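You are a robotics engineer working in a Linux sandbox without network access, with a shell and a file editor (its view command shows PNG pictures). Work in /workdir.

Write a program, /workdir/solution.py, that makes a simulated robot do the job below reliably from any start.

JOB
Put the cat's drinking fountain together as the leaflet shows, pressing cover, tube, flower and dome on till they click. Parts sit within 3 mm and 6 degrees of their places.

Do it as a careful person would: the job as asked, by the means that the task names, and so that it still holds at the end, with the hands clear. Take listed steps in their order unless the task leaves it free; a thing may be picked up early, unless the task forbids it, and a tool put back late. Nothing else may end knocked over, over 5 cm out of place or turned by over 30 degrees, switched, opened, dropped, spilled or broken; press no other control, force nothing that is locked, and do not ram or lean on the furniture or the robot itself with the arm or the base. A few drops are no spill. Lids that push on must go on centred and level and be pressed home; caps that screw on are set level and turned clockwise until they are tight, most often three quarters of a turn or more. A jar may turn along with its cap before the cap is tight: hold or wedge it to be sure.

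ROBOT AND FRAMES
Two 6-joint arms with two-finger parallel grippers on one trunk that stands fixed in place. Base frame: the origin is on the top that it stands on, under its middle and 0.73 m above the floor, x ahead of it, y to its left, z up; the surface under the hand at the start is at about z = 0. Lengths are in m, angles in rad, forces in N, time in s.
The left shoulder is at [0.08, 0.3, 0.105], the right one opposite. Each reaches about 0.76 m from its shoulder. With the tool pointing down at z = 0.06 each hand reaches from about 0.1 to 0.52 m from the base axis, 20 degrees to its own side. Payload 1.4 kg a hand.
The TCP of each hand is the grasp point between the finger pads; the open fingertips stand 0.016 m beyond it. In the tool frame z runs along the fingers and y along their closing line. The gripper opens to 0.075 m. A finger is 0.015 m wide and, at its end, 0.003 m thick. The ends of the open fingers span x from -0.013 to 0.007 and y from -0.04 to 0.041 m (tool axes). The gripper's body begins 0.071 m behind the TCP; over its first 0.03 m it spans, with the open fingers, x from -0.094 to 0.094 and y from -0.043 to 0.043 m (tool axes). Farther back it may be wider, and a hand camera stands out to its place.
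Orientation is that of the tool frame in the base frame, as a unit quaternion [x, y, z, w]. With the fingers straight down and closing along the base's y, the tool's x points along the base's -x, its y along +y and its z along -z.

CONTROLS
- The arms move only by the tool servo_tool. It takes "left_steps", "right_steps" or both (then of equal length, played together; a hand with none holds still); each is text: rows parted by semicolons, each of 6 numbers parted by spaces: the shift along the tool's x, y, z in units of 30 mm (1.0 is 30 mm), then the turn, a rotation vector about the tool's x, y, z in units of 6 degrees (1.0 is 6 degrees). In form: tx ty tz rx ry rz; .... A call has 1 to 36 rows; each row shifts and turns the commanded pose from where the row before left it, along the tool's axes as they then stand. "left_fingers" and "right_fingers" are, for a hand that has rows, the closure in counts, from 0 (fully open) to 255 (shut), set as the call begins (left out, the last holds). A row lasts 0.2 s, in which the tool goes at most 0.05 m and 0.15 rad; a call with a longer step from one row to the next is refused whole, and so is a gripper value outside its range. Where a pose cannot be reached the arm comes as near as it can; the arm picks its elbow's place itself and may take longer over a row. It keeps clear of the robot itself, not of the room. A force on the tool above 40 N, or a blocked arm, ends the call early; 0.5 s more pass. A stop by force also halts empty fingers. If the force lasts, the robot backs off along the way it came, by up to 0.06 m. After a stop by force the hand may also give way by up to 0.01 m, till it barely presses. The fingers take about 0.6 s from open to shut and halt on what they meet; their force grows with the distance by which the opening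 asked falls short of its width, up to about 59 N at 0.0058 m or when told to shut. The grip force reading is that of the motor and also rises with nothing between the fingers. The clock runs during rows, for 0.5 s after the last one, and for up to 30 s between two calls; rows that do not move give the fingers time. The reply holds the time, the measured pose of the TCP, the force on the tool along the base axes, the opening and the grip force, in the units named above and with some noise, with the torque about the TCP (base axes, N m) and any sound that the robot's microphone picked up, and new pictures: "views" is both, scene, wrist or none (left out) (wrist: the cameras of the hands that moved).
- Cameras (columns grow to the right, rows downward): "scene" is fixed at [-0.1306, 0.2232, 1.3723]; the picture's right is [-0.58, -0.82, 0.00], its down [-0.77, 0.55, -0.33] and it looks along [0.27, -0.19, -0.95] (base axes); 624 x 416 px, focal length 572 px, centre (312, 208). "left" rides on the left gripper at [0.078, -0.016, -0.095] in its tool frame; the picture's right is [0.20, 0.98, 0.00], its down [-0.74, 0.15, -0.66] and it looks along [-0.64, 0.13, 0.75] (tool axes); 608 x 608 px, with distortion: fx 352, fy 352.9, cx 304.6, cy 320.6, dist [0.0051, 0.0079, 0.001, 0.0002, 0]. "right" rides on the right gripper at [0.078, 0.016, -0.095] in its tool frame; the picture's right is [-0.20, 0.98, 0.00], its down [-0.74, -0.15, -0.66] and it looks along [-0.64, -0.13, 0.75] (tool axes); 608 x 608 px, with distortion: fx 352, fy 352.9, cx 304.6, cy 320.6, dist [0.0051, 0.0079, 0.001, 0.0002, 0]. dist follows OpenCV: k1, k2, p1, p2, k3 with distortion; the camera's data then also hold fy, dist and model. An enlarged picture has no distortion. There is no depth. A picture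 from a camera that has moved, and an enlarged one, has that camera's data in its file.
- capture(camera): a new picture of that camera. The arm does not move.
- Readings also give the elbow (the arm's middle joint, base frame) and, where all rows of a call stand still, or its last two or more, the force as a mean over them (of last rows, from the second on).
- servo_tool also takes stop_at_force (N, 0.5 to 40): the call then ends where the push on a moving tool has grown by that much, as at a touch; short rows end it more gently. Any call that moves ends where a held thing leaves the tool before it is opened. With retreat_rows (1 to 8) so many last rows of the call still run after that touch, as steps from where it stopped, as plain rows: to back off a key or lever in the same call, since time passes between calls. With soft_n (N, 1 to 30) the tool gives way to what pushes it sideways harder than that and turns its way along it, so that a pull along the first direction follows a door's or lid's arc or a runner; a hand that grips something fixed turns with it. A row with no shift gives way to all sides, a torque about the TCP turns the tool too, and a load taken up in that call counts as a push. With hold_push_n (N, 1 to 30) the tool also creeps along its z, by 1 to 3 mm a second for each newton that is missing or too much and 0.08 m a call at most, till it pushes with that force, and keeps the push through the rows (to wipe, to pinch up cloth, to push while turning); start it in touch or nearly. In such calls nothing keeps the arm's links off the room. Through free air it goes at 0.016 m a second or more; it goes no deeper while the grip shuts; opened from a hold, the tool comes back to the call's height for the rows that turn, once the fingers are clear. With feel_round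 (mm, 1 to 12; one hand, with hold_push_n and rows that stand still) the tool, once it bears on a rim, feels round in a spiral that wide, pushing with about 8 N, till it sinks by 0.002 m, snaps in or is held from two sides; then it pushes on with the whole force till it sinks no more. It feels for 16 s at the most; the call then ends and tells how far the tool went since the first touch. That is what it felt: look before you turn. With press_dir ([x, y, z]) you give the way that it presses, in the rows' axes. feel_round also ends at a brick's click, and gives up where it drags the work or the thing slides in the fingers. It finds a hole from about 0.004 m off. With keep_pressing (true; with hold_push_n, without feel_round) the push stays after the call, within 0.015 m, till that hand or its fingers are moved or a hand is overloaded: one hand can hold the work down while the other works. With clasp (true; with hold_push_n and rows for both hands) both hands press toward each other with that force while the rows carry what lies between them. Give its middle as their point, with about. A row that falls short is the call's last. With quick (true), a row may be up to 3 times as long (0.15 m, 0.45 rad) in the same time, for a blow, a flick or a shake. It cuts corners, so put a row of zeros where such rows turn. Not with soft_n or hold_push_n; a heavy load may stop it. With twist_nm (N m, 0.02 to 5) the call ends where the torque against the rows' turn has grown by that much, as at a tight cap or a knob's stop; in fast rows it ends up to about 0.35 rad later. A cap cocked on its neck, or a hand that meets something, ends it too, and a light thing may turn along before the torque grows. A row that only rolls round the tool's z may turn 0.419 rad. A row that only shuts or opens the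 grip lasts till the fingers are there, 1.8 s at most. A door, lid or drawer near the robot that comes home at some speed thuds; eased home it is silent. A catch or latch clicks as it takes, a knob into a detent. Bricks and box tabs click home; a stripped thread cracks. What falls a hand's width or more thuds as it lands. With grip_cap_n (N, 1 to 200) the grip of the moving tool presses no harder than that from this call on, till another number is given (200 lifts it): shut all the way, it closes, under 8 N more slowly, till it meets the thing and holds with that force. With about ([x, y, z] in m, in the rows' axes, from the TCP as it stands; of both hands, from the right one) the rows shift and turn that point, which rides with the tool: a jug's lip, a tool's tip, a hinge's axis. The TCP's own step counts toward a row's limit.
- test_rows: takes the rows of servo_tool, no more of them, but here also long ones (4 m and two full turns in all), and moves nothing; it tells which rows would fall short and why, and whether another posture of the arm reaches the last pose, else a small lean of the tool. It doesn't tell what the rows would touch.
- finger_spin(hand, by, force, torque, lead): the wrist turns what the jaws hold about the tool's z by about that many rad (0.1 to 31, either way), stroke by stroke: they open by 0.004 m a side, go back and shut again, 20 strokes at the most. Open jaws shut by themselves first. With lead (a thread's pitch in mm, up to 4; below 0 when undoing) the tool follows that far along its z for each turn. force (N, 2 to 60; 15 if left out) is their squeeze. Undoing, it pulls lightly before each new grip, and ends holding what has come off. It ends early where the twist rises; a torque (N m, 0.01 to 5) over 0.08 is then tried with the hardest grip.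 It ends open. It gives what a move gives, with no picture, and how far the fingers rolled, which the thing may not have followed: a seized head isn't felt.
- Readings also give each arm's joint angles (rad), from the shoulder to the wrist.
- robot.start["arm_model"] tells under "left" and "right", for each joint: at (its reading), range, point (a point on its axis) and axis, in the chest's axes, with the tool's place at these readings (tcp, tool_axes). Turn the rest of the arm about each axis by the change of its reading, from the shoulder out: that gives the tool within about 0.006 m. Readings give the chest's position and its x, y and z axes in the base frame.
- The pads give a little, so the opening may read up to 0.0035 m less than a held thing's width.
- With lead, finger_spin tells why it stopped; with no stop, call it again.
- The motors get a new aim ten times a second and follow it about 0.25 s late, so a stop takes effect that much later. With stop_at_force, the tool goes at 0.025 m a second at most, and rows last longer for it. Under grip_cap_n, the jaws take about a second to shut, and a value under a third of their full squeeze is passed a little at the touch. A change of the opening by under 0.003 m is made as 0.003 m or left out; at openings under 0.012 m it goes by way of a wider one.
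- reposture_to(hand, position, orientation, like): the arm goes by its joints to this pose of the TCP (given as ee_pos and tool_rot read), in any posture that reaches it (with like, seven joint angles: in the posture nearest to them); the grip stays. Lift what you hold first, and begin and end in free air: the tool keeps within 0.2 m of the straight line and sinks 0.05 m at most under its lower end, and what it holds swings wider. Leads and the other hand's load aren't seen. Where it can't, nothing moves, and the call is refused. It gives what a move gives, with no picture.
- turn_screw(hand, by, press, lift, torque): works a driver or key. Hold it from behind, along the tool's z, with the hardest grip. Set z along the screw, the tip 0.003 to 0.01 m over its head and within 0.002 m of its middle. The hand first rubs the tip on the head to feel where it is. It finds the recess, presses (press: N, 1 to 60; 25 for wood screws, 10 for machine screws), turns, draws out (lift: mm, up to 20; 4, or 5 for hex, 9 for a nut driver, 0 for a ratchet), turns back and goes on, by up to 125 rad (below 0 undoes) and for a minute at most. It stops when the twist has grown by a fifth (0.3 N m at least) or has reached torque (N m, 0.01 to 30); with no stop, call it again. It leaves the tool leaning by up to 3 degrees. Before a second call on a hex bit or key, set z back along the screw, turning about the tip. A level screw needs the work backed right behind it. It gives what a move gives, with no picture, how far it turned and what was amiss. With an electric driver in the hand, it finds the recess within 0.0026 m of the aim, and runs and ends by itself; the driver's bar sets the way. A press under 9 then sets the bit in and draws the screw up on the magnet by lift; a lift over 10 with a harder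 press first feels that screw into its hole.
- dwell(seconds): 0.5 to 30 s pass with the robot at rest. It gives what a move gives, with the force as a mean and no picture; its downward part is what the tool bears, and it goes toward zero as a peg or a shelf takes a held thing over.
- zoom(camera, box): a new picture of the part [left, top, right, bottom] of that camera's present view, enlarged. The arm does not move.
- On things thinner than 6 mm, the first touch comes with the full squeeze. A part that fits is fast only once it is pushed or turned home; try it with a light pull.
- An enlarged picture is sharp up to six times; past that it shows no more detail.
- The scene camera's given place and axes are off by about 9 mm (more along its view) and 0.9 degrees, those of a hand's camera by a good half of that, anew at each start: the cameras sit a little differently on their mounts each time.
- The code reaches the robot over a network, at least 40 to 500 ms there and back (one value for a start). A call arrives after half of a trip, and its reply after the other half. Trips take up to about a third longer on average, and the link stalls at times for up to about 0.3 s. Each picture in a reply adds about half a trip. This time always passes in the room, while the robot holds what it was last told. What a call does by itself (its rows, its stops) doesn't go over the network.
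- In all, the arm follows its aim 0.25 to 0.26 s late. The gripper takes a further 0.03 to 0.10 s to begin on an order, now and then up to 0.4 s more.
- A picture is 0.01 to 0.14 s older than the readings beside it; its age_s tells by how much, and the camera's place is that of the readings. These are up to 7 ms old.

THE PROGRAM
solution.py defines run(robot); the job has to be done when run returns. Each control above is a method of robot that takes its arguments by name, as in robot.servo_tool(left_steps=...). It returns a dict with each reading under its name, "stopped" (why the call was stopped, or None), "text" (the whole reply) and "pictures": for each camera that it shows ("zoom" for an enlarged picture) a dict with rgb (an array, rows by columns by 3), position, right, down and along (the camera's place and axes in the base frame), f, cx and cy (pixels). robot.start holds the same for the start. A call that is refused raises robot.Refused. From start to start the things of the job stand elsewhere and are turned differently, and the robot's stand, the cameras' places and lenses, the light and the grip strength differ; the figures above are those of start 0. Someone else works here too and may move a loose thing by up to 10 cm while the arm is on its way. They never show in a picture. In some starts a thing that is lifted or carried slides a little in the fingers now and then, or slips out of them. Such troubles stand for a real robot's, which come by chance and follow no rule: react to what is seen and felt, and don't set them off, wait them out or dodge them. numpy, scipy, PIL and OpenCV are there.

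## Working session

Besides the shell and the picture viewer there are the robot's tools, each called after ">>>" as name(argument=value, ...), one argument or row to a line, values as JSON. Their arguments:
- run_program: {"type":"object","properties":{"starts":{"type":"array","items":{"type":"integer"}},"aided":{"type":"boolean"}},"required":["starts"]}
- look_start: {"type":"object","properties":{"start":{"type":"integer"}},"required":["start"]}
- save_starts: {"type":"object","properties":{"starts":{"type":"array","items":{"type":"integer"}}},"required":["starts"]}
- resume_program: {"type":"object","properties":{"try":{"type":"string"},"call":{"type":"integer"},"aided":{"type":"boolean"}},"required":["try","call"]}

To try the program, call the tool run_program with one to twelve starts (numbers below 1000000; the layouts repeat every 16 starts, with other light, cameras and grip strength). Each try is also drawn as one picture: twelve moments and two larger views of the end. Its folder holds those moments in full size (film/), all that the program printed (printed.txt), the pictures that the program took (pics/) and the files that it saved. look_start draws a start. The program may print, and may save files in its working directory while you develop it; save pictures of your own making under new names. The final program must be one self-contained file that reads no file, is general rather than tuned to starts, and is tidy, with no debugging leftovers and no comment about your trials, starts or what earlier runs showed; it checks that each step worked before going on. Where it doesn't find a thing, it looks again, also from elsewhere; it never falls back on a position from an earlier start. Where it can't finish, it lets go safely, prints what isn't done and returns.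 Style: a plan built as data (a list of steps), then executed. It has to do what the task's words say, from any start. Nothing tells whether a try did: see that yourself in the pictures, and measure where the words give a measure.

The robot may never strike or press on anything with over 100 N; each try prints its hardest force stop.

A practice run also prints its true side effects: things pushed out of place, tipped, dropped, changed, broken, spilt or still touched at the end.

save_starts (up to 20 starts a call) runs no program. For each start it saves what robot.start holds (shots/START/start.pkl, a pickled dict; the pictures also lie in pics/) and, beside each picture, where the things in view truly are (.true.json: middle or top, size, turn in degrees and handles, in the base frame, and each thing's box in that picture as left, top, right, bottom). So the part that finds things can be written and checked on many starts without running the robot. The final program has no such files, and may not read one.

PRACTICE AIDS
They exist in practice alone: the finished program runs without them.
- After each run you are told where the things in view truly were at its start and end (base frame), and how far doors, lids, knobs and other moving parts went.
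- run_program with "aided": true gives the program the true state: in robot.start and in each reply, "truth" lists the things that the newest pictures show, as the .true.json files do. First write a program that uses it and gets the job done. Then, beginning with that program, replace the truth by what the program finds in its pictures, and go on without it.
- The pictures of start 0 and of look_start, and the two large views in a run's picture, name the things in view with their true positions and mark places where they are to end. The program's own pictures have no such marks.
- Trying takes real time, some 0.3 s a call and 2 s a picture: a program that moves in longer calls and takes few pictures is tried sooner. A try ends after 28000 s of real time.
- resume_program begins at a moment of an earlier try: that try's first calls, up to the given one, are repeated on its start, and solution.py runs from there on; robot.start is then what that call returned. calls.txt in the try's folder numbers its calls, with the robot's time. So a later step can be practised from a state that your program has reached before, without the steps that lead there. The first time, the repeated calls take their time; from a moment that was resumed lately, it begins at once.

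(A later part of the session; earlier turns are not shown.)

```bash
cd /workdir && cat dev/lg.py dev/t61.py dev/t83.py dev/show.py; cat src/40_find.py src/20_view.py
```

```text
from geo import *
import glob,sys,os
np.set_printoptions(precision=2,suppress=True,linewidth=170)
U=np.array([MM,MM,MM,DEG,DEG,DEG])
exec(open('/workdir/dev/rec.py').read())
class Dummy: pass
def load(run,cp=None):
    """worker, and list of (call, view maker, truth) for all pictures of a run"""
    d=glob.glob(f'/workdir/runs/{run}')[0]; log=pickle.load(open(d+'/log.pkl','rb'))
    cp=glob.glob(f'/workdir/runs/{cp}')[0] if cp else d+'/cp_survey.pkl'
    w=restore(Builder,Dummy(),cp); n0=pickle.load(open(cp,'rb'))['n'] if not cp.startswith(d) else 0
    for a in w.arms: a.held=None
    out={}; tr=dict(pickle.load(open(cp,'rb'))['truth']); last=None
    for i,(name,kw,r) in enumerate(log):
        for t in r.get('truth') or []: tr[t['name'],t['centre'][1]>0 if t['name']=='carbon filter' else 0]=t
        if 'left_ee_pos' in r and name!='start': last=r
        if name in('zoom','capture') and last is not None:
            def mk(r=r,kw=kw,last=last):
                for a in w.arms: a.read(last)
                a=w.arms[kw['camera']=='right']; return a.view_of(list(r['pictures'].values())[0])
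            out[i+n0]=(mk,dict(tr))
    return w,out
def tru(tr,kind): return [t for t in tr.values() if NAMES.get(t['name'])==kind][0]

def records(d):
    with open(d+'/log.pks','rb') as f:
        while True:
            try: yield pickle.load(f)
            except Exception: return
def unpack(p): return {**p,'rgb':cv2.imdecode(p['rgb'],1)}
def load2(run,cp='survey'):
    d=glob.glob(f'/workdir/runs/{run}')[0]; w=restore(Builder,Dummy(),(glob.glob(f'/workdir/runs/{cp}.pkl') or [d+f'/cp_{cp}.pkl'])[0])
    out={}; tr={}; last=None; R={}
    for n,name,kw,r in records(d):
        for t in r.get('truth') or []: tr[t['name'],t['centre'][1]>0 if t['name']=='carbon filter' else 0]=t
        if 'left_ee_pos' in r: last=r
        R[n]=(name,kw,r)
        if name in('zoom','capture'):
            def mk(r=r,kw=kw,last=last):
                for a in w.arms: a.read(last)
                a=w.arms[kw['camera']=='right']; return a.view_of(unpack(list(r['pictures'].values())[0]))
            out[n]=(mk,dict(tr))
    return w,out,R
from lg import *
import lg
cv2.setNumThreads(1)
for run in sys.argv[1:]:
    d=glob.glob('/workdir/runs/'+run)[0]; n0=pickle.load(open(d+'/cp_survey.pkl','rb'))['n']; recs=[]
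    for x in records(d):
        if x[0]>n0: break
        recs.append(x)
    start=recs[0][3]; start['pictures']={k:unpack(p) for k,p in start['pictures'].items()}
    class RB:
        pass
    rb=RB(); rb.start=start; w=Builder(rb); tr={}; it=iter(recs[1:])
    for t in start.get('truth') or []: tr[t['name'],t['centre'][1]>0 if t['name']=='carbon filter' else 0]=t
    def nxt(**kw):
        for n,name,k,r in it:
            for t in r.get('truth') or []: tr[t['name'],t['centre'][1]>0 if t['name']=='carbon filter' else 0]=t
            if 'left_ee_pos' in r:
                for a in w.arms: a.read(r)
            if name in('zoom','capture'): return k['camera'],{**r,'pictures':{a:unpack(p) for a,p in r['pictures'].items()}}
    rb.capture=rb.zoom=lambda **kw: nxt()[1]
    for a in w.arms: a.measure_mount()
    views=[]
    while (x:=nxt()):
        a=w.arms[x[0]=='right']; views.append(a.view_of(x[1]['pictures'][x[0]]))
    t0=time.process_time(); ok=w.understand(views); R=Dummy(); R.truth=tr; lg.REC=R; bad=[]
    for t in w.room.things.values():
        if t.kind in BOARD_STUDS: continue
        if t.pose is None: bad.append(t.kind+' missing'); continue
        ts=[x for x in tr.values() if NAMES.get(x['name'])==t.kind]
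        if not ts: bad.append(t.kind+' no truth'); continue
        x=min(ts,key=lambda x:np.linalg.norm(t.middle-x['centre'])); e=(t.middle-x['centre'])/MM; tl=angle(t.pose[:3,2],Z)/DEG
        if t.kind=='tube': tl=min(tl,180-tl); x['tilt']=min(x['tilt'],180-x['tilt'])
        if np.abs(e).max()>5 or abs(tl-x['tilt'])>8: bad.append('%s %s %.0f/%d'%(t.kind,e.round(1),tl,x['tilt']))
    sys.stdout.write('%s %s %d views %.0fs peg %s %s\n'%(run,ok,len(views),time.process_time()-t0,(w.room['peg'].pose[:2,3]/MM).round(1),bad)); sys.stdout.flush()
from syn import *
r=np.random.default_rng(0)
w=synth(0); room=w.room; th=room['pump']; th.pose=w.homes(PLAN[0])[0]; th.fitted=True
step=PLAN[1]; t=room['impeller']; t.pose=None; rel=Relief(room,t.shape); n=0
names=['floor','col','foot','foot','trunk']+[x.kind for x in room.standing(t)]+['fence']
while n<14:
    u=r.uniform(0,6.28); rad=r.uniform(36,66); p=room.basin.pose[:3,3]+np.r_[polar(rad*MM,u),0]; yaw=r.uniform(0,6.28)
    R=turn(Z*yaw)@turn(Y*80*DEG); P=rel.resting(t.shape,frame(p-R[:,2]*t.shape.height/2,R))[0]
    pts=carry(inverse(room.basin.pose)@P,t.shape.skin); rr=np.hypot(*pts[:,:2].T)
    if pts[:,2].min()>.0095 or rr.max()>.077 or rr.min()<.026: continue
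    t.pose=P; L=t.shape.height/MM; holds=(step.hold,*step.spares,Hold(L,L/2,0,15,(0,),roll=90))
    if any(w.grasps(t,P,h) for h in holds): continue
    n+=1; q=t.middle-room.basin.pose[:3,3]; o='r %.0f at %.0f rel %.0f:'%(np.hypot(*q[:2])/MM,np.arctan2(q[1],q[0])/DEG,angle(q*[1,1,0],P[:3,2]*[1,1,0])/DEG)
    for h in holds:
        opts,dr=grips(t.kind,h,False); tools=P@np.linalg.inv(opts); tools=tools[tools[:,2,2]<-.55]; best=(-99,''); free=-99
        for a in w.arms:
            ahead=tools[:,:3,3]-(tools@BACK)[:,:3,3]; hv,e=within_reach(a,tools@BACK,ahead,ahead+.025*Z); sp=Space(room,a,[t],alone=True)
            for k in range(len(tools)):
                g=sp.for_hand(tools[k],h.opening(8)); free=max(free,g.min()/MM)
                if e[k]: best=max(best,(round(g.min()/MM,1),names[g.argmin()]))
        o+=' | %s any %.1f'%(best,free)
    sys.stdout.write(o.replace('np.float64','')+'\n')
import sys,glob
from mont import *
run=sys.argv[1]; d=glob.glob(f'/workdir/runs/{run}')[0]; size=int(sys.argv[2]); fs=[]
for a in sys.argv[3:]:
    if '-' in a and a[0].isdigit(): lo,hi=map(int,a.split('-')); fs+=[f for k in range(lo,hi+1) for f in glob.glob(f'{d}/d{k:03d}_*')]
    elif a.isdigit(): fs+=glob.glob(f'{d}/d{int(a):03d}_*')
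    else: fs+=sorted(glob.glob(f'{d}/{a}'))
mont([np.array(Image.open(f).convert('RGB')) for f in fs],'/workdir/pics/a.png',cols=min(len(fs),max(1,1600//size)),size=size,tags=[f.split('/')[-1][:-4] for f in fs])


# ---------------------------------------------------------------- finding things

class TopView:
    """The pictures merged into one map of logarithmic colour, at one height or one for each cell.
    What lies behind the given solids is left out."""
    CELL = 2 * MM
    LOW, SIZE = np.array([-0.06, -0.5]), (350, 500)
    PLACES = LOW + CELL * np.indices(SIZE).reshape(2, -1).T

    @classmethod
    def cells(cls, points):
        """The rows and the columns of the cells under the points."""
        cells = np.round((points[..., :2] - cls.LOW) / cls.CELL).astype(int)
        return tuple(np.moveaxis(np.clip(cells, 0, np.subtract(cls.SIZE, 1)), -1, 0))

    def __init__(self, views, level, solids=()):
        points = np.c_[self.PLACES, np.broadcast_to(level, self.SIZE).ravel()]
        total, weight = np.zeros((len(points), 3)), np.zeros(len(points))
        for view in views:
            pixels = view.project(points)
            near = np.flatnonzero(view.contains(pixels))
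            if solids:
                near = near[~view.hidden(points[near], solids)]
            rays = view.eye - points[near]
            quality = (rays[:, 2] / np.sum(rays ** 2, 1) ** 1.25) ** 5 * sample(view.free, pixels[near])
            near, quality = near[quality > 0], quality[quality > 0]
            colour = np.log(sample(cv2.blur(view.rgb, (2, 2)), pixels[near]) + 6.0)
            shared = weight[near] > 0.05 * quality
            if shared.sum() > 200:
                known = total[near[shared]] / weight[near[shared], None]
                good = np.minimum(quality, weight[near])[shared]
                colour += np.median((known - colour[shared])[good > np.median(good)], 0)
            total[near] += colour * quality[:, None]
            weight[near] += quality
        self.seen = (weight > 0).reshape(self.SIZE)
        self.colour = (total / np.maximum(weight, 1e-30)[:, None]).reshape(*self.SIZE, 3)

    def oddness(self, radius):
        """How much each cell stands out, leaving aside shadows and lines along the table."""
        length, odd = int(2.5 * radius / self.CELL) * 2 + 1, []
        for size in (length, 1, 1), (1, length, 1):
            apart = self.colour - median_filter(self.colour, size)
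            shade = np.minimum(apart.mean(2, keepdims=True), 0)
            odd.append(np.linalg.norm(apart - 0.6 * shade, axis=2))
        return np.minimum(np.minimum(*odd), 0.5)

    def candidates(self, kind, taken, count):
        """The most likely places of a thing, away from the cells marked as taken: for each
        its score and, for every way that the thing can lie, its best pose there."""
        def total(image, mask):
            return cv2.filter2D(image, -1, mask, borderType=cv2.BORDER_CONSTANT)

        seen = self.seen * (1 - cv2.dilate(taken, np.ones((7, 7))))
        tint = LOOKS[kind].tint
        feature = self.colour @ tint if tint else self.oddness(SHAPES[kind].radius)
        feature = feature.astype(np.float32) * seen
        scores, (leans, poses, masks) = [], footprints(kind)
        for pair in masks:
            cover = [total(seen, mask) + 1e-3 for mask in pair]
            means = [total(feature, mask) / share for mask, share in zip(pair, cover)]
            spread = sum(total(feature ** 2, mask) / share - mean ** 2
                         for mask, share, mean in zip(pair, cover, means))
            score = (means[0] - means[1]) / (np.sqrt(np.maximum(spread, 0) + 0.03) if tint else 0.12)
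            scores.append(score * np.minimum(1, cover[0] ** 2 * 1.4) * np.minimum(1, cover[1] * 1.6))
        scores = np.array(scores)
        score = scores.max(0)
        peaks = np.argwhere((score == cv2.dilate(score, np.ones((9, 9)))) & (score > 0.25))
        found = []
        for i, j in peaks[np.argsort(-score[tuple(peaks.T)])[:count]]:
            place = [*(self.LOW + np.array([i, j]) * self.CELL), 0]
            best = [np.argmax(scores[:, i, j] + 99 * (leans == lean)) for lean in LOOKS[kind].leans]
            found.append((score[i, j], [shifted(poses[k], place) for k in best]))
        return found

    def covered(self, clouds, large):
        """The cells of the map that lie under the clouds of points or off the table."""
        cells = np.zeros(self.SIZE, np.float32)
        cells[self.cells(np.vstack(clouds))] = 1
        cells[:25], cells[:, :30], cells[:, -12:] = 1, 1, 1
        cells[-(20 if large else 65):] = 1
        return cv2.morphologyEx(cells, cv2.MORPH_CLOSE, np.ones((5, 5)))


@dataclass
class Looks:
    tint: tuple             # the mix of logarithmic red, green and blue in which it stands out
    leans: tuple = (0,)     # the angles from upright at which it can rest, the likeliest first
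    support: float = 0.45   # the share of its edges that close pictures are sure to show


BRIGHT, DARK = (0, 0, 1), (0, -1, 0)
LOOKS = {
    "board": Looks((-1, 0, 1)),
    "basin": Looks((-2.5, 5, -2.5)),
    "plate": Looks(BRIGHT, support=0.62),
    "dish": Looks(BRIGHT),
    "filter": Looks((0, -1.5, 0)),
    "foam ring": Looks((-0.6, -0.6, 1.2), (0, 90), 0.7),
    "pump": Looks(DARK, (0, 90, 180), 0.48),
    "dome": Looks((0, 1, -1), (0, 180), 0.58),
    "flower": Looks((), (0, 180), 0.55),
    "tube": Looks(BRIGHT, (90, 0), 0.66),
    "cover": Looks((), (0, 90, 180), 0.6),
    "impeller": Looks((), (0, 180, 80), 0.55),
}


@lru_cache(None)
def footprints(kind):
    """For each way that a thing can lie: its lean, its pose, and masks of its inside and of
    its surroundings."""
    shape, leans, poses, masks = SHAPES[kind], [], [], []
    for lean in LOOKS[kind].leans:
        fold = shape.fold if lean in (0, 180) else 1
        spins = np.arange(0, 360 / fold, 15) if fold and kind not in ("board", "dish") else [0]
        for spin in spins:
            roll = 30 * (0 < lean < 180)
            pose = frame(rotation=turn(spin * DEG * Z) @ turn(lean * DEG * Y) @ turn(roll * DEG * Z))
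            skin = carry(pose, shape.skin)
            pose[:3, 3] = -(skin.min(0) + skin.max(0)) / 2 * [1, 1, 0] - skin.min(0) * Z
            cells = np.round(carry(pose, shape.skin)[:, :2] / TopView.CELL).astype(int)
            half = np.abs(cells).max(0) + 8
            mask = np.zeros(2 * half + 1, np.uint8)
            mask[tuple((cells + half).T)] = 1
            mask = cv2.morphologyEx(mask, cv2.MORPH_CLOSE, np.ones((3, 3)))
            apart = cv2.distanceTransform(1 - mask, cv2.DIST_L2, 3)
            inner, outer = cv2.erode(mask, np.ones((2, 2))), (apart > 1.5) & (apart < 6)
            leans.append(lean)
            poses.append(pose)
            masks.append([(part / part.sum()).astype(np.float32) for part in (inner, outer)])
    return np.array(leans), poses, masks


def best_views(views, shape, pose, count, others=()):
    """The views that show most of a thing, and from close by."""
    points = carry(pose, shape.corners[::3])
    merits = [np.mean(~view.hidden(points, others)) ** 3 * view.f / np.linalg.norm(view.eye - pose[:3, 3])
              for view in views]
    return [views[k] for k in np.argsort(merits)[::-1][:count] if merits[k] > 0.25 * max(merits) > 0]


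def spin_doubt(shape):
    return 0.0 if shape.fold == 0 else 8 * DEG


def fix_spin(view, shape, pose, others=()):
    """The pose turned about its own axis so that its edges suit the picture best."""
    if shape.fold < 2:
        return pose
    poses = [pose @ frame(rotation=turn(spin * DEG * Z)) for spin in np.arange(0, 360 / shape.fold, 2)]
    edges = [view.visible_edges(shape, option, others) for option in poses]
    return poses[int(np.argmax([np.sum(np.exp(-edge_terms(view, *seen, option)[1] ** 2 / 8))
                                if len(seen[0]) else 0 for seen, option in zip(edges, poses)]))]


def calibrate(arms, sightings):
    """Fits the errors of both arms to what they saw of things that stand level.

    sightings: for each thing its shape, the height that it stands at, and (view, fit) pairs."""
    spreads = np.r_[np.array([0.5, 0.8, 1.4, 3.5, 1.7, 2, 0.3, 1.1]) * DEG,
                    [1.2 * MM] * 3, [1.2 * MM] * 3, [0.2 * DEG] * 3]
    views = list({view for _, _, pairs in sightings for view, _ in pairs})
    starts = [levelled(pairs[0][1].pose, level) for _, level, pairs in sightings]
    terms = []
    for index, (shape, _, pairs) in enumerate(sightings):
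        for view, fit in pairs:
            doubt = fit.doubt + doubt_of(0.7 * MM, 0.2 * DEG, 0.2 * DEG if shape.fold else 10)
            terms.append((index, view, inverse(view.pose) @ fit.pose,
                          root(np.linalg.inv(doubt))))

    def unpack(values):
        errors = dict(zip(arms, values[:34].reshape(2, -1) * spreads))
        return ({arm: arm.told.bent(errors[arm]) for arm in arms},
                {arm: nudged(arm.finger_mount, errors[arm][11:]) for arm in arms})

    def misfit(values):
        linkages, mounts = unpack(values)
        cameras = {view: view.arm.corrected(view.posture, view.reading, linkages[view.arm])
                   @ mounts[view.arm] @ view.mount for view in views}
        steps = values[34:].reshape(-1, 4) * [30 * MM, 30 * MM, 0.7 * MM, 10 * DEG]
        poses = [nudged(start, np.r_[step[:3], 0, 0, step[3]]) for start, step in zip(starts, steps)]
        return np.concatenate([values] + [weight @ between(cameras[view] @ seen, poses[index])
                                          for index, view, seen, weight in terms])

    result = least_squares(misfit, np.zeros(34 + 4 * len(sightings)), loss="soft_l1", f_scale=2,
                           max_nfev=12)
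    for arm, linkage, mount in zip(arms, *(part.values() for part in unpack(result.x))):
        arm.true, arm.mount_error = linkage, mount

# ---------------------------------------------------------------- pictures and model fitting

class Camera:
    """A pinhole camera at a pose, with the bodies that stand in its way."""

    def __init__(self, picture):
        self.f = float(picture["f"])
        self.centre = np.array([picture["cx"], picture["cy"]]) - 0.5
        self.size = np.array(np.shape(picture["rgb"])[1::-1])
        self.pose, self.blockers = np.eye(4), []

    @property
    def eye(self):
        return self.pose[:3, 3]

    def project(self, points):
        local = (points - self.eye) @ self.pose[:3, :3]
        return self.centre + self.f * local[..., :2] / np.maximum(local[..., 2:], 0.01)

    def rays(self, pixels):
        flat = (np.asarray(pixels) - self.centre) / self.f
        return np.concatenate([flat, np.ones_like(flat[..., :1])], -1) @ self.pose[:3, :3].T

    def contains(self, pixels, margin=4):
        return np.all((pixels > margin) & (pixels < self.size - 1 - margin), -1)

    def hidden(self, points, others=()):
        hidden = ~self.contains(self.project(points))
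        for shape, pose in [*others, *self.blockers]:
            back = inverse(pose)
            hidden[~hidden] = shape.hides(carry(back, points[~hidden]), carry(back, self.eye))
        return hidden

    def visible_edges(self, shape, pose, others=()):
        """The edge points and tangents of a shape, in its own frame, that are in plain view."""
        points, tangents = shape.edges(carry(inverse(pose), self.eye))
        seen = ~self.hidden(carry(pose, points), [(shape, pose), *others])
        return points[seen], tangents[seen]

    def share_seen(self, shape, pose, others):
        """How much of what a shape turns toward the camera is not hidden by anything else."""
        points = shape.edges(carry(inverse(pose), self.eye))[0]
        points = points[::len(points) // 90 + 1]
        points = carry(pose, points[~shape.hides(points, carry(inverse(pose), self.eye))])
        return np.mean(~self.hidden(points, [other for other in others if other[0] is not shape]))

    def edge_normals(self, points, tangents):
        along = self.project(points + tangents * 1e-4) - self.project(points)
        return unit(along[..., ::-1] * [-1, 1])


class View(Camera):
    """One picture, and the edges that it shows."""
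    BINS = 8

    def __init__(self, picture):
        super().__init__(picture)
        self.rgb = np.asarray(picture["rgb"], np.uint8)
        if "dist" in picture:
            lens, ideal = np.eye(3), np.diag([self.f, self.f, 1.0])
            lens[0, 0], lens[1, 1] = self.f, picture.get("fy", self.f)
            lens[:2, 2] = ideal[:2, 2] = self.centre
            maps = cv2.initUndistortRectifyMap(lens, np.asarray(picture["dist"], float), None,
                                               ideal, tuple(map(int, self.size)), cv2.CV_32FC1)
            self.rgb = cv2.remap(self.rgb, *maps, cv2.INTER_CUBIC, borderMode=cv2.BORDER_REPLICATE)
        self._find_edges(0.8 if "dist" in picture else 1.2)

    def _find_edges(self, blur):
        image = cv2.GaussianBlur(self.rgb.astype(np.float32), (0, 0), blur)
        grey = image.mean(2)
        layers = np.dstack([grey, 0.5 * (image[..., 0] - image[..., 2])])
        gx, gy = (cv2.Scharr(layers, cv2.CV_32F, *d, scale=1 / 32) for d in ((1, 0), (0, 1)))
        xx, yy, xy = (gx * gx).sum(2), (gy * gy).sum(2), (gx * gy).sum(2)
        strength = np.sqrt(xx + yy)
        heading = 0.5 * np.arctan2(2 * xy, xx - yy)
        relative = strength / np.sqrt(cv2.GaussianBlur(grey, (0, 0), 3) + 10)
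        level = 100 * relative / (np.percentile(relative[grey < 250], 30) + 0.002)
        level = np.minimum(level, 30000)
        found = cv2.Canny((level * np.cos(heading)).astype(np.int16),
                          (level * np.sin(heading)).astype(np.int16), 330, 600, L2gradient=True)
        found[:3], found[-3:], found[:, :3], found[:, -3:] = 0, 0, 0, 0
        rows, columns = np.nonzero(found)
        self.headings = heading[rows, columns]
        normals = polar(1, self.headings)
        pixels = np.c_[columns, rows].astype(np.float32)
        before, low, middle, high, after = (sample(strength, pixels + k * normals)
                                            for k in (-2.7 * blur, -1, 0, 1, 2.7 * blur))
        peak = np.clip(0.5 * (high - low) / np.maximum(2 * middle - low - high, 1e-6), -0.7, 0.7)
        crisp = np.minimum(before, after) < 0.42 * middle
        self.edge_points = (pixels + peak[:, None] * normals)[crisp]
        self.headings = self.headings[crisp]
        self.contrasts = relative[rows, columns][crisp]
        faintness = np.maximum(-np.log2(self.contrasts), 0) * blur
        self.edge_tree = cKDTree(np.c_[self.edge_points, polar(3, 2 * self.headings), faintness])

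    @cached_property
    def gaps(self):
        """For each direction, every pixel's distance (in quarters) to the next edge that runs so."""
        gaps = np.empty((self.BINS, *self.size[::-1]), np.uint8)
        for k in range(self.BINS):
            alike = np.cos(2 * (self.headings - k * np.pi / self.BINS)) > np.cos(48 * DEG)
            alike &= self.contrasts > 0.25
            empty = np.ones(self.size[::-1], np.uint8)
            columns, rows = np.round(self.edge_points[alike]).astype(int).T
            empty[rows, columns] = 0
            gaps[k] = 4 * np.minimum(cv2.distanceTransform(empty, cv2.DIST_L2, 3), 63) + 0.5
        return gaps

    @cached_property
    def free(self):
        """For each pixel: 0 where the hand hides the room, rising to 1 well inside the rest."""
        columns, rows = (np.arange(0, size, 8) + 3.5 for size in self.size)
        pixels = np.stack(np.meshgrid(columns, rows), -1).reshape(-1, 2)
        seen = ~self.hidden(self.eye + 0.3 * self.rays(pixels)).reshape(len(rows), len(columns))
        inside = cv2.distanceTransform(seen.astype(np.uint8), cv2.DIST_L2, 3)
        return cv2.resize(np.clip(inside / 4 - 0.3, 0, 1), tuple(map(int, self.size))) ** 3

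    def match(self, points, tangents):
        """For edge points in the room: the offset (px) to the nearest like edge in the picture,
        the distance to it, and how the offset changes as the point moves."""
        pixels, normals = self.project(points), self.edge_normals(points, tangents)
        headings = np.arctan2(normals[:, 1], normals[:, 0])
        _, nearest = self.edge_tree.query(np.c_[pixels, polar(3, 2 * headings), 0 * headings])
        apart = self.edge_points[nearest] - pixels
        offsets = np.sum(apart * normals, 1)
        aside = np.abs(apart[:, 0] * normals[:, 1] - apart[:, 1] * normals[:, 0])
        distance = np.hypot(offsets, np.maximum(aside - 1.5, 0))
        distance = np.hypot(distance, np.maximum(1.8 - 6 * self.contrasts[nearest], 0))
        distance[np.cos(2 * (self.headings[nearest] - headings)) < 0.6] += 50
        depth = (points - self.eye) @ self.pose[:3, 2]
        slope = np.c_[self.f * normals, -np.sum((pixels - self.centre) * normals, 1)]
        return offsets, distance, slope / depth[:, None] @ self.pose[:3, :3].T


def sample(image, pixels):
    """Interpolated values of an image at the given (column, row) places."""
    count = len(pixels)
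    padded = np.resize(np.asarray(pixels, np.float32), (count // 1000 + 1, 1000, 2))
    values = cv2.remap(image, padded, None, cv2.INTER_LINEAR, borderMode=cv2.BORDER_REPLICATE)
    return values.reshape(-1, *image.shape[2:])[:count]
```

```bash
cd /workdir && cat src/60_handle.py src/70_build.py
```

```text
# ---------------------------------------------------------------- picking up and handing over

BACK = frame(-0.04 * Z)                 # from a grasp to where the hand waits before it
PITCH_CHANGES = (0, 3, -3, 6, -6, 10, -10, 15, -15, 22, -22, *range(30, 340, 15))


@dataclass(frozen=True)
class Hold:
    """A way to take a thing: across a width (mm) at a height (mm), best with the tool tipped by
    the pitch (degrees) from straight down the thing's axis."""
    width: float
    height: float
    pitch: float
    squeeze: float = 25         # N; 0 for a soft thing
    spins: tuple = tuple(range(0, 360, 15))
    offset: float = 0           # mm from the thing's axis, along its x
    roll: float = 0             # degrees; at 90 the fingers close on the thing's two ends

    def opening(self, spare):
        return min((self.width + spare) * MM, FULL_GAP)


@lru_cache(None)
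def grips(kind, hold, top_known):
    """The poses in the tool's axes in which a thing can be so held, and the drawback of each."""
    shape, found, drawbacks = SHAPES[kind], [], []
    place, blocks = np.array([hold.offset, 0, hold.height]) * MM, hand_blocks(round(hold.width + 1))
    for change in PITCH_CHANGES:
        tipped = turn(hold.roll * DEG * X) @ turn((180 - hold.pitch - change) * DEG * Y)
        for shallow in 0, 2:
            tips = frame(PAD + shallow * MM * Z)
            poses = [tips @ inverse(frame(place, turn(spin * DEG * Z) @ tipped)) @ flip
                     for flip in shape.flips[:1 if top_known else 2] for spin in hold.spins]
            if distances(blocks, carry(poses[0], shape.skin), 0).min() > -0.5 * MM:
                found += poses
                drawbacks += [min(abs(change), 360 - change, 20) / 25 + 0.3 * shallow] * len(poses)
    return np.reshape(found, (-1, 4, 4)), np.array(drawbacks)


def footing(arm):
    """The pose, in the tool's axes, of the spot on which the load would be stood. If the load
    is held very steeply it is let go a little tipped, so that the hand stays off the board;
    if it is held by its ends it is laid flat."""
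    axis, origin, lean = arm.grip[:3, 2], arm.grip[:3, 3], 0 if arm.hold.roll else 33 * DEG
    righting = turn(unit(np.cross(axis, -Z)) * max(angle(axis, -Z) - lean, 0))
    depth = np.min((carry(arm.grip, arm.held.shape.corners) - origin) @ righting @ axis)
    return frame(origin + depth * righting @ axis, righting @ arm.grip[:3, :3])


@dataclass
class Grasp:
    arm: Arm
    hold: Hold
    grip: np.ndarray
    opening: float
    posture: np.ndarray         # in which the arm waits before the thing
    merit: float
    righting: np.ndarray = field(default_factory=frame)     # how the closing fingers will turn the thing


def ease(linkage, postures):
    """How far postures are from the joints' limits, from 0 (at one) to 1 (well away)."""
    room = np.minimum(postures - linkage.limits[:, 0], linkage.limits[:, 1] - postures)
    return np.clip(room / 0.25, 0, 1).min(-1)


def within_reach(arm, tools, *shifts):
    """For tool poses and each shift of them: the postures, and the least ease (0 if out of reach)."""
    if not len(tools):
        return np.zeros((0, 6)), np.zeros(0)
    postures, reached = arm.true.solve(tools)
    least = ease(arm.true, postures) * reached
    for shift in shifts:
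        kept = np.flatnonzero(least)
        moved = tools[kept].copy()
        moved[:, :3, 3] += (np.zeros((len(tools), 3)) + shift)[kept]
        if len(kept):
            others, reached = arm.true.solve(moved, postures[kept])
            least[kept] = np.minimum(least[kept], ease(arm.true, others) * reached)
    return postures, least


class Handler(Scout):
    """Takes things into the fingers, passes them on and stands them down."""

    def holder(self):
        return next((arm for arm in self.arms if arm.held), None)

    def grasps(self, thing, pose, hold):
        """The ways in which either arm can take a thing at that pose, the best first. A tab that
        is a little tipped may be taken as if it were not, since the fingers will right it."""
        found = list(self.square_grasps(thing, pose, hold))
        if hold.width < 5 and 4 * DEG < angle(pose[:3, 2], Z) < 20 * DEG:
            tab = frame([hold.offset * MM, 0, hold.height * MM])
            righted = shifted(levelled(pose @ tab), 1.5 * MM * Z) @ inverse(tab)
            found += [replace(grasp, merit=grasp.merit - 0.6, righting=inverse(pose) @ righted)
                      for grasp in self.square_grasps(thing, righted, hold)]
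        return sorted(found, key=lambda grasp: -grasp.merit)

    def square_grasps(self, thing, pose, hold):
        options, drawbacks = grips(thing.kind, hold, thing.top_known)
        tools = pose @ np.linalg.inv(options)
        kept = tools[:, 2, 2] < -0.55
        tools, options, drawbacks = tools[kept], options[kept], drawbacks[kept]
        for arm in self.arms:
            ahead = tools[:, :3, 3] - (tools @ BACK)[:, :3, 3]
            hovers, eases = within_reach(arm, tools @ BACK, ahead, ahead + 0.025 * Z)
            merits = eases - drawbacks - 0.3 * (1 + tools[:, 2, 2]) - arm.bad_luck(hovers)
            space = Space(self.room, arm, [thing], alone=True)
            for k in [k for k in np.argsort(-merits) if eases[k]][:250]:
                for spare, ease_of_aim in (16, 0.5), (8, 0.25), (4, -1.5):
                    gaps = space.for_hand(tools[k], hold.opening(spare))
                    if space.least(gaps) > 0.7 * MM:
                        merit = merits[k] + min(gaps.min() / (6 * MM), 1) - (gaps.min() < 0) + ease_of_aim
                        yield Grasp(arm, hold, options[k], hold.opening(spare), hovers[k], merit)
                    if gaps.min() > 5 * MM or space.least(gaps) < -8 * MM:
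                        break

    def take(self, thing, grasp):
        """Closes the fingers on a thing, after a last look at it from close by."""
        arm, shape, giver = grasp.arm, thing.shape, grasp.arm.other
        handed = giver.held is thing
        pose = giver.tool @ giver.grip if handed else thing.pose
        arm.failures.append(grasp.posture)
        arm.set_fingers(grasp.opening)
        tool = pose @ grasp.righting @ inverse(grasp.grip)
        self.travel(arm, grasp.posture, [tool @ frame(0.002 * Z), shifted(tool, 0.025 * Z * (not handed))])
        arm.settle(tool @ BACK, 3 * MM)
        view = arm.look(surround(shape, pose, 8 * MM))
        view.blockers = [body for body in view.blockers if body[0] is not shape]
        doubt = doubt_of(2.2 * MM, min(3 * DEG, 1 * MM / shape.radius), spin_doubt(shape) / 4,
                         pose[:3, :3], Z * shape.height / 2)
        fit = locate([view], shape, pose, doubt, self.room.solids(thing))
        NOTE("take", thing, fit, [view], between(pose, fit.pose))
        if fit.support < 0.4:
            raise Mishap(f"the {thing.kind} is no longer where it was")
        tool = fit.pose @ grasp.righting @ inverse(grasp.grip)
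        arm.settle(tool @ frame(-0.016 * Z))
        arm.reach(tool)
        NOTE("reached", between(arm.tool, tool))
        if np.linalg.norm(between(arm.tool, tool)[:3]) < 4.5 * MM:
            arm.close_on(grasp.hold)
        NOTE("gap", arm.gap)
        if abs(arm.gap / MM - grasp.hold.width + 0.5) > 2.6:
            arm.set_fingers(grasp.opening)
            arm.glide(tool @ BACK)
            raise Mishap(f"the fingers did not close on the {thing.kind}")
        arm.failures.pop()
        arm.take_hold(thing, grasp.hold, grasp.grip)
        if handed:
            giver.held = None
            giver.set_fingers(giver.hold.opening(14))
            with suppress(NoWay):
                giver.glide(giver.tool @ BACK)
        else:
            arm.rise(0.022)
        arm.measure_grip()

    def meetings(self, giver, hold, suits):
        """Postures in which the giver can offer its load, each with the other hand's grasp."""
        taker, thing, random = giver.other, giver.held, np.random.default_rng(0)
        blocks = {block for spare in (0, 6, 12) for block in hand_blocks(round(hold.opening(spare) / MM))}
        skin = np.vstack([hand_skin(round(giver.hold.opening(spare) / MM)) for spare in (0, 14)])
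        options, drawbacks = grips(thing.kind, hold, thing.top_known)
        clear = np.array([distances(blocks, carry(grip @ inverse(giver.grip), skin), 5 * MM).min()
                          if suits(taker, grip) else 0 for grip in options])
        options, drawbacks = options[clear > 3 * MM], (drawbacks - clear / (5 * MM))[clear > 3 * MM]
        if not len(options):
            return
        postures = random.uniform(*(giver.told.limits.T + [[0.15], [-0.15]]), (300000, 6))
        poses = giver.true.pose(postures) @ giver.grip
        kept = np.flatnonzero(np.all(np.abs(poses[:, :3, 3] - [0.27, 0, 0.21]) < [0.08, 0.1, 0.06], 1))
        offers, picks = random.choice(kept, 12000), random.integers(len(options), size=12000)
        tools = poses[offers] @ np.linalg.inv(options)[picks]
        kept = tools[:, :3, 2] @ unit(np.array([0.5, -taker.side, -0.8])) > 0.5
        postures, picks, tools = postures[offers[kept]], picks[kept], tools[kept]
        hovers, eases = within_reach(taker, tools @ BACK, (tools - tools @ BACK)[:, :3, 3])
        merits = (eases + ease(giver.true, postures) - drawbacks[picks] - taker.bad_luck(hovers)
                  - 0.5 * (tools[:, 2, 2] + giver.true.pose(postures)[:, 2, 2]))
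        spaces = [Space(self.room, arm, alone=True) for arm in (giver, taker)]
        for k in [k for k in np.argsort(-merits) if eases[k]][:150]:
            apart = np.linalg.norm(giver.bones(postures[k])[:, None] - taker.bones(hovers[k]), axis=2).min()
            clear = min(*spaces[0].for_posture(postures[k]), *spaces[1].for_posture(hovers[k]))
            if apart > 2 * ARM_RADIUS + 0.05 and clear > 0.02:
                grasp = Grasp(taker, hold, options[picks[k]], hold.opening(12), hovers[k], merits[k])
                yield postures[k], grasp

    def hand_over(self, giver, hold, suits):
        """Passes the load to the other hand, in a grip that suits; tells whether there was a way."""
        for posture, grasp in islice(self.meetings(giver, hold, suits), 0, 40, 4):
            NOTE("meeting", posture.round(2).tolist(), grasp.posture.round(2).tolist(), grasp.merit)
            with suppress(NoWay):
                self.park(grasp.arm)
                self.travel(giver, posture)
                giver.measure_grip()
                self.take(giver.held, grasp)
                return True
        return False

    def free_spots(self, arm):
        """Poses in which the arm can stand its load upright on the board, the handiest first."""
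        shape, space = arm.held.shape, Space(self.room, arm, alone=True)
        places = np.mgrid[0.18:0.48:0.02, -0.34:0.35:0.02, BOARD_TOP:1].reshape(3, -1).T
        places = places[np.argsort(np.linalg.norm(places - [0.3, 0.17 * arm.side, 0], axis=1))]
        places = places[space.tree.query(places + Z * 0.01)[0] > min(shape.radius, 0.04) + 0.015]
        for place in places[:120]:
            poses = np.array([frame(place, turn(spin * DEG * Z)) for spin in range(0, 360, 20)])
            tools = poses @ inverse(footing(arm))
            postures, eases = within_reach(arm, frame(0.03 * Z) @ tools, -0.03 * Z)
            for k in np.argsort(0.2 * np.abs(postures[:, 5]) - eases)[:9]:
                corners = carry(poses[k], shape.corners)
                if (eases[k] > 0.3 and np.all(self.room.floor(corners) > 0)
                        and space.tree.query(corners)[0].min() > 0.015
                        and space.for_hand(tools[k], arm.hold.opening(10)).min() > 0.7 * MM
                        and space.for_posture(postures[k]).min() > 0.012):
                    yield poses[k], postures[k]
                    if shape.fold in (0, 6):
                        break

    def stand_down(self, arm, pose, posture):
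        """Stands the load on a free spot."""
        self.travel(arm, posture, [pose @ inverse(footing(arm))])
        arm.measure_grip()
        tool = pose @ inverse(footing(arm))
        arm.settle(shifted(tool, 0.015 * Z), 2 * MM)
        arm.reach(shifted(tool, -0.5 * MM * Z))
        self.release(arm, tool @ arm.grip if arm.hold.roll else pose)

    def release(self, arm, pose):
        """Lets go of the load, which stands at that pose, and lifts the hand clear."""
        arm.let_go().pose = pose
        arm.set_fingers(arm.hold.opening(8))
        arm.rise(0.02)

    def put_away(self, arm):
        """Stands the load down wherever it can."""
        for spot in islice(self.free_spots(arm), 12):
            with suppress(NoWay):
                return self.stand_down(arm, *spot)
        raise Mishap(f"there is no place for the {arm.held.kind}")


# ---------------------------------------------------------------- putting parts in place

@dataclass(frozen=True)
class Step:
    """One step of the leaflet. Heights are in mm."""
    part: str
    seat: str               # the thing that the part is lined up with
    height: float           # of the part above its seat, when it is home
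    hover: float            # the height above home at which it is lined up
    mouth: float            # the height above home at which it first meets a close fit
    hold: Hold              # how the part is held to put it in place
    spares: tuple = ()      # how it is picked up if it does not stand upright
    click: bool = False     # whether it has to be pressed home
    drop: float = 0         # how far above home it is let go
    guide: str = ""         # what it is lined up with instead, if it hides the seat altogether
    wide: bool = False      # whether it hides both from the camera of the hand that holds it
    elevation: float = 45   # from which the other hand's camera watches (degrees)
    trial: tuple = ()       # the steps of a dry fit that shows which end of the part is its top
    stays: bool = True      # whether the part is meant to stay there


class Builder(Handler):
    """Lines parts up over their seats, and sets or presses them down."""

    def homes(self, step):
        """The poses in which a step's part is in its place."""
        seat = self.room[step.seat]
        place = carry(seat.pose, Z * step.height * MM)
        if step.part.endswith("filter"):
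            sides = [frame(place, seat.pose[:3, :3] @ turn(spin * Z)) @ frame((FILTER_OFFSET + 0.8) * MM * X)
                     for spin in (0, np.pi)]
            taken = [thing.pose for thing in self.room.standing() if thing.kind == "filter" and thing.fitted]
            return [side for side in sides if all(side[:3, 0] @ other[:3, 0] < 0 for other in taken)]
        spins = (80, 90, 100, 260, 270, 280) if step.part == "dish" else range(0, 360, 10)
        return [frame(place, turn(spin * DEG * Z)) for spin in spins]

    def placing(self, arm, step, grip, space):
        """The best home pose for a part so held (None if out of reach), and the hand's room there."""
< truncated lines 283-410 >
....glances(step, self.room[step.guide], seat), 2))
        top = Z * seat.shape.height
        pose, _ = fuse(seat.pose, doubt_of([0.8 * MM, 0.8 * MM, 0.4 * MM], 0.4 * DEG, pivot=top), fits)
        NOTE("refer", len(fits), between(seat.pose, pose))
        seat.pose = shifted(seat.pose, (carry(pose, top) - carry(seat.pose, top)) * [1, 1, 0])

    def install(self, arm, step):
        """Takes the held part to its place, sets or presses it down and lets go."""
        if step.trial and not arm.held.top_known:
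            raise Mishap(f"it is no longer known which end of the {step.part} is its top")
        home = self.placing(arm, step, arm.grip, Space(self.room, arm, alone=True))[0]
        if home is None:
            raise NoWay(f"the {step.part} cannot be brought to its place")
        fitting = Fitting(self, arm, step, home)
        fitting.arrive()
        try:
            fitting.enter()
            fitting.put_down()
        except Mishap:
            if not (step.click and arm.clicked and arm.held):
                fitting.withdraw()
                raise
        arm.held.fitted = step.stays
        self.release(arm, fitting.home)

    def check(self, step):
        """Makes sure that a part that has been let go sits in its place."""
        part, fits = self.room[step.part], []
        pose = part.pose
        for fit in self.glances(step, self.room[step.seat], part):
            fits.append(fit)
            pose, _ = fuse(part.pose, doubt_of(5 * MM, 5 * DEG, 5 * DEG), fits)
            miss = between(part.pose, pose)
            NOTE("check", miss)
            if np.linalg.norm(miss[:3] * [1, 1, 0.8]) < 3 * MM and np.linalg.norm(miss[3:5]) < 4.5 * DEG:
                part.pose = nudged(part.pose, miss * np.eye(6)[5])
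                return
        part.pose, part.fitted = pose, False
        raise Mishap(f"the {step.part} does not sit in its place")

    def in_place(self, step):
        """Whether a step's part is known to be about where the step puts it."""
        part = self.room[step.part]
        middle = carry(self.homes(step)[0], Z * part.shape.height / 2)
        return part.pose is not None and np.linalg.norm(part.middle - middle) < 7 * MM

    def gauge(self, step):
        """How far above home (mm) a part lies on a slim seat, as seen from all sides."""
        part, seat = self.room[step.part], self.room[step.seat]
        targets, others = [(thing.shape, thing.pose) for thing in (part, seat)], self.room.solids(part, seat)
        eyes, heights = [], []
        for arm in self.arms * 5:
            with suppress(NoWay):
                self.vantage(arm, targets, 30, eyes)
                view = arm.look(np.vstack([surround(*target, 5 * MM) for target in targets]))
                eyes.append(view.eye)
                top = locate([view], part.shape, part.pose, doubt_of(2 * MM, 1.5 * DEG, 2 * DEG), others)
                under = frame(top.pose[:3, 3] - Z * step.height * MM)
                doubt = doubt_of([0.2 * MM, 0.2 * MM, 2 * MM], 0.3 * DEG, pivot=Z * seat.shape.height)
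                foot = locate([view], seat.shape, under, doubt, [*others, (part.shape, top.pose)])
                SHOT("gauge", view, [(part.shape, top.pose), (seat.shape, foot.pose)], others, top.support, top.count, foot.support, foot.count, float((under - foot.pose)[2, 3] / MM), "elev", float(np.arcsin(unit(view.eye - foot.pose[:3, 3])[2]) / DEG), between(part.pose, top.pose))
                if min(top.support, foot.support) > 0.45 and foot.count > 60:
                    heights.append((under - foot.pose)[2, 3] / MM)
            if len(heights) in (4, 6, 8) and abs(np.median(heights) - CATCH_HEIGHT) > 0.3:
                break
        if len(heights) < 2 or abs(np.median(heights) - CATCH_HEIGHT) > 2.3:
            self.seek(part)
            raise Mishap(f"the {step.part} does not lie on the {step.seat}")
        return np.median(heights)

    def find_top(self, stand, probe):
        """Finds out which end of a part has the catch for another, as its ends look alike. The
        part is stood up and the other laid on it loosely; a catch holds that a little higher."""
        part = self.room[stand.part]
        if not self.in_place(stand):
            self.install(self.fetch(stand), stand)
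        if not self.in_place(probe):
            self.seek(part)
            if not self.in_place(stand):
                raise Mishap(f"the {stand.part} does not stand on the {stand.seat}")
            part.pose = frame([*part.middle[:2], BOARD_TOP])
            self.install(self.fetch(probe), probe)
        caught = self.gauge(probe) > CATCH_HEIGHT
        self.pick_up(probe, self.judge(probe))
        self.put_away(self.holder())
        part.pose, part.top_known = part.pose @ part.shape.flips[0 if caught else 1], True

    def attempt(self, step, number):
        """One try at a step. After a mishap the fountain may have moved, or the grip be a bad one."""
        part, holder = self.room[step.part], self.holder()
        if holder:
            holder.measure_grip()
            if number % 3 == 0:
                self.put_away(holder)
        if number:
            with suppress(Mishap):
                self.follow_fountain(self.room[step.guide or step.seat])
        if not part.fitted:
            if step.trial and not part.top_known:
                self.find_top(*step.trial)
            if step.guide and not self.holder():
                self.refer(step)
            self.install(self.fetch(step), step)
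        if not step.click:
            self.check(step)

    def build(self, step):
        """Does one step, trying again after a mishap; tells whether it was done."""
        for arm in self.arms:
            arm.failures = []
        for number in range(ATTEMPTS):
            try:
                self.attempt(step, number)
                return True
            except Mishap as mishap:
                print(f"{step.part}: {mishap}")
        return False

    def finish(self):
        """Stands down whatever is still held, and takes both hands clear."""
        for _ in range(3):
            with suppress(Mishap):
                if self.holder():
                    self.put_away(self.holder())
        for arm in self.arms * 2:
            with suppress(Mishap):
                self.park(arm)


class Fitting:
    """Brings a held part exactly over its home, and down into it. Heights count from home, in mm."""

    def __init__(self, builder, arm, step, home):
        self.builder, self.arm, self.step, self.home = builder, arm, step, home
        self.part, self.guide = arm.held, builder.room[step.guide or step.seat]
        self.grip = arm.grip        # takes up the arm's own error as well, as the seat shows it
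        self.doubt = doubt_of(3 * MM, 0.7 * DEG, 1 * DEG)
        arm.clicked = False

    @property
    def pose(self):
        return self.arm.tool @ self.grip

    @property
    def height(self):
        return (self.pose - self.home)[2, 3] / MM

    def tool_at(self, height):
        return shifted(self.home, Z * height * MM) @ inverse(self.grip)

    def arrive(self):
        """Takes the part above its place, and the other hand's camera to where it sees both."""
        arm, step = self.arm, self.step
        over = arm.true.solve(self.tool_at(step.hover + 3))[0][0]
        self.builder.travel(arm, over, [self.tool_at(step.drop)])
        arm.measure_grip()
        self.grip = arm.grip
        arm.settle(self.tool_at(step.hover), 2 * MM)
        seen = self.watch([arm.other.told.points[0] if step.wide else arm.eye])
        if step.wide or not seen:
            seen |= self.watch([arm.other.eye])
        if not seen:
            raise Mishap(f"the {step.part} and its seat cannot be seen")

    def watch(self, eyes):
        """Measures with the other hand's camera, from where that hand is not in the way down."""
        arm, targets = self.arm, [(self.part.shape, self.pose), (self.guide.shape, self.guide.pose)]
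        down = arm.true.solve(self.tool_at(self.step.drop - 10), arm.posture)[0][0]
        for _ in range(4):
            self.builder.vantage(arm.other, targets, self.step.elevation, eyes, 0.22)
            if arm.obstacle([*(arm.posture + 1.5 * SHAKE[:2, None]), arm.posture, down]) is None:
                break
            arm.other.failures.append(arm.other.posture)
        return self.measure()

    def measure(self):
        """Looks how the part stands to its seat; tells whether that could be seen."""
        arm, step = self.arm, self.step
        fits = [self.builder.glance(viewer, step, self.guide, self.part, arm.tool @ arm.grip)
                for viewer in ([arm.other] if step.wide else [arm.other, arm])]
        if not all(fits):
            self.mind_slide()
        fits = list(filter(None, fits))
        pose, doubt = fuse(self.pose, self.doubt, fits)
        NOTE("measure", between(self.pose, pose), "to home", between(self.home, pose))
        self.grip, self.doubt = inverse(arm.tool) @ pose, doubt + doubt_of(0.5 * MM, 0.2 * DEG, 0.2 * DEG)
        if self.part.shape.fold != 1:
            self.home = frame(self.home[:3, 3], levelled(pose)[:3, :3])
        return bool(fits)

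    def mind_slide(self):
        """Looks whether the part has slid in the fingers, and allows for that."""
        arm, before = self.arm, self.arm.grip
        arm.measure_grip()
        slide = between(before, arm.grip)
        if np.linalg.norm(slide[:3]) > 2.5 * MM or angle(before[:3, 2], arm.grip[:3, 2]) > 3.5 * DEG:
            self.grip = self.grip @ inverse(before) @ arm.grip
            self.doubt = self.doubt + doubt_of(2 * MM, 1 * DEG, 1 * DEG)
        else:
            arm.grip = before

    def hover(self, aside):
        """Holds the part where the shoulder alone would swing it to the mouth, or a little aside."""
        arm, step = self.arm, self.step

        def goal():
            posture = arm.true.solve(shifted(self.tool_at(step.mouth), aside), arm.posture)[0][0]
            return arm.true.pose(posture - arm.tip_down((step.hover - step.mouth) * MM))

        for tries in range(7):
            arm.settle(goal(), 0.75 * MM, self.grip)
            self.measure()
            miss = arm.miss(goal(), self.grip)
            NOTE("miss", miss)
            if max(np.hypot(*miss[:2]) / MM, np.linalg.norm(miss[3:]) / (1.6 * DEG)) < 0.75 + 0.1 * tries:
                return
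        raise Mishap(f"the {step.part} cannot be lined up")

    def enter(self):
        """Lowers the part into the mouth of its seat, and on down. Only the shoulder moves at the
        mouth, as the other joints would slip sideways. If the part lands on the rim it is lined
        up anew, as seen from another side."""
        arm, step = self.arm, self.step
        for tries, aside in enumerate(FEELERS):
            self.hover(aside)
            swing_down = arm.tip_down(max(self.height - step.mouth + 3, 1) * MM)
            arm.urge(arm.command + swing_down + 0.022 * np.sign(swing_down))
            NOTE("entered", between(self.home, self.pose), arm.force.tolist())
            if not step.hold.squeeze:
                self.mind_slide()
            self.measure()
            level = angle(self.pose[:3, 2], self.home[:3, 2]) < 4.5 * DEG
            if arm.clicked or level and self.height < max(step.mouth - 2.2, 2) and self.sink():
                return
            self.withdraw()
            if tries % 3 == 1:
                self.doubt = self.doubt + doubt_of(1.5 * MM, 0.5 * DEG)
                with suppress(NoWay):
                    self.watch([arm.other.eye])
        raise Mishap(f"the {step.part} does not go onto its seat")

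    def sink(self):
        """Lowers the part by stages to where it is let go or pressed; tells whether it followed."""
        stages = self.step.drop + np.array([max(self.height - self.step.drop - 12, 0), 0])
        for height in stages:
            if self.height > height + 3:
                self.arm.glide(self.tool_at(height))
                NOTE("sunk", height, self.height)
            if self.height > height + 7:
                return False
        return True

    def put_down(self):
        """Sets the part firmly on its seat, and presses ever harder if it has to click."""
        arm, step, point = self.arm, self.step, self.home[:3, 3]
        if step.click:
            with suppress(NoWay):
                self.builder.park(arm.other)
            arm.set_fingers(0, FIRM)
            for force in PUSHES:
                if not arm.clicked:
                    arm.bear(self.tool_at(0), point, force)
                    NOTE("push", force, arm.clicked, between(self.home, self.pose), arm.force.tolist())
            if not arm.clicked:
                raise Mishap(f"the {step.part} does not click")
        if not step.drop:
            arm.bear(self.tool_at(0), point, 4)
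        NOTE("set", between(self.home, self.pose), arm.force.tolist())

    def withdraw(self):
        """Lifts the hand straight off the fountain."""
        self.arm.rise(max(self.step.hover + 3 - self.height, 0) * MM)


def SHOT(*a):
    pass


ATTEMPTS = 7
FIRM = 50                           # N of squeeze on a part that is pressed home
PUSHES = range(8, 44, 5)            # N
FEELERS = [np.zeros(3)] * 3 + [np.r_[polar(1.3 * MM, k * 144 * DEG), 0] for k in range(5)]
CATCH_HEIGHT = 0.9                  # mm above home; on its catch the flower lies higher, else lower

FILTER_TAB = Hold(4, 13, 15, 25, (90, 270), 8)
TUBE = Hold(16, 40, 14), (Hold(16, 16, 90), Hold(16, 16, 270), Hold(16, 13, 166))
FLOWER = Hold(24, 18.5, 18), (Hold(24, 3.5, 180),)
DRY_FIT = (Step("tube", "peg", 0, 20, 14, *TUBE, stays=False),
           Step("flower", "tube", 50, 14, 8, *FLOWER, stays=False))

PLAN = [
    Step("pump", "basin", 8.5, 12, 6, Hold(42, 15, 9)),
    Step("impeller", "pump", 11.4, 23, 14.6, Hold(17.5, 20.5, 12, 15, tuple(range(0, 360, 60))),
         (Hold(10.3, 5.5, 180, 15),), drop=6),
    Step("cover", "pump", 26, 14, 3, Hold(33, 8, 12), (Hold(10, 20, 0),), click=True),
    Step("foam ring", "cover", -20.4, 48, 21, Hold(58, 10, 11, 0), drop=15),
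    Step("tube", "cover", 14, 15, 10, *TUBE, click=True, trial=DRY_FIT),
    Step("dish", "tube", 1.5, 62, 56.5, Hold(38, 18, 18), wide=True, elevation=20),
    Step("first filter", "dish", 3.5, 27, 10.5, FILTER_TAB),
    Step("second filter", "dish", 3.5, 27, 10.5, FILTER_TAB),
    Step("plate", "tube", 20.8, 43, 30.2, Hold(34, 17.5, 18), guide="basin", wide=True, elevation=35),
    Step("flower", "tube", 50, 14, 8, *FLOWER, click=True, guide="plate"),
    Step("dome", "flower", 18, 14, 8, Hold(32, 7, 18), click=True),
]


def run(robot):
    builder, todo = Builder(robot), list(PLAN)
    try:
        builder.survey()
        while todo and builder.build(todo[0]):
            todo.pop(0)
    except Mishap as mishap:
        print(mishap)
    builder.finish()
    print("Not done: " + ", ".join(step.part for step in todo) if todo else "The fountain is put together.")
```

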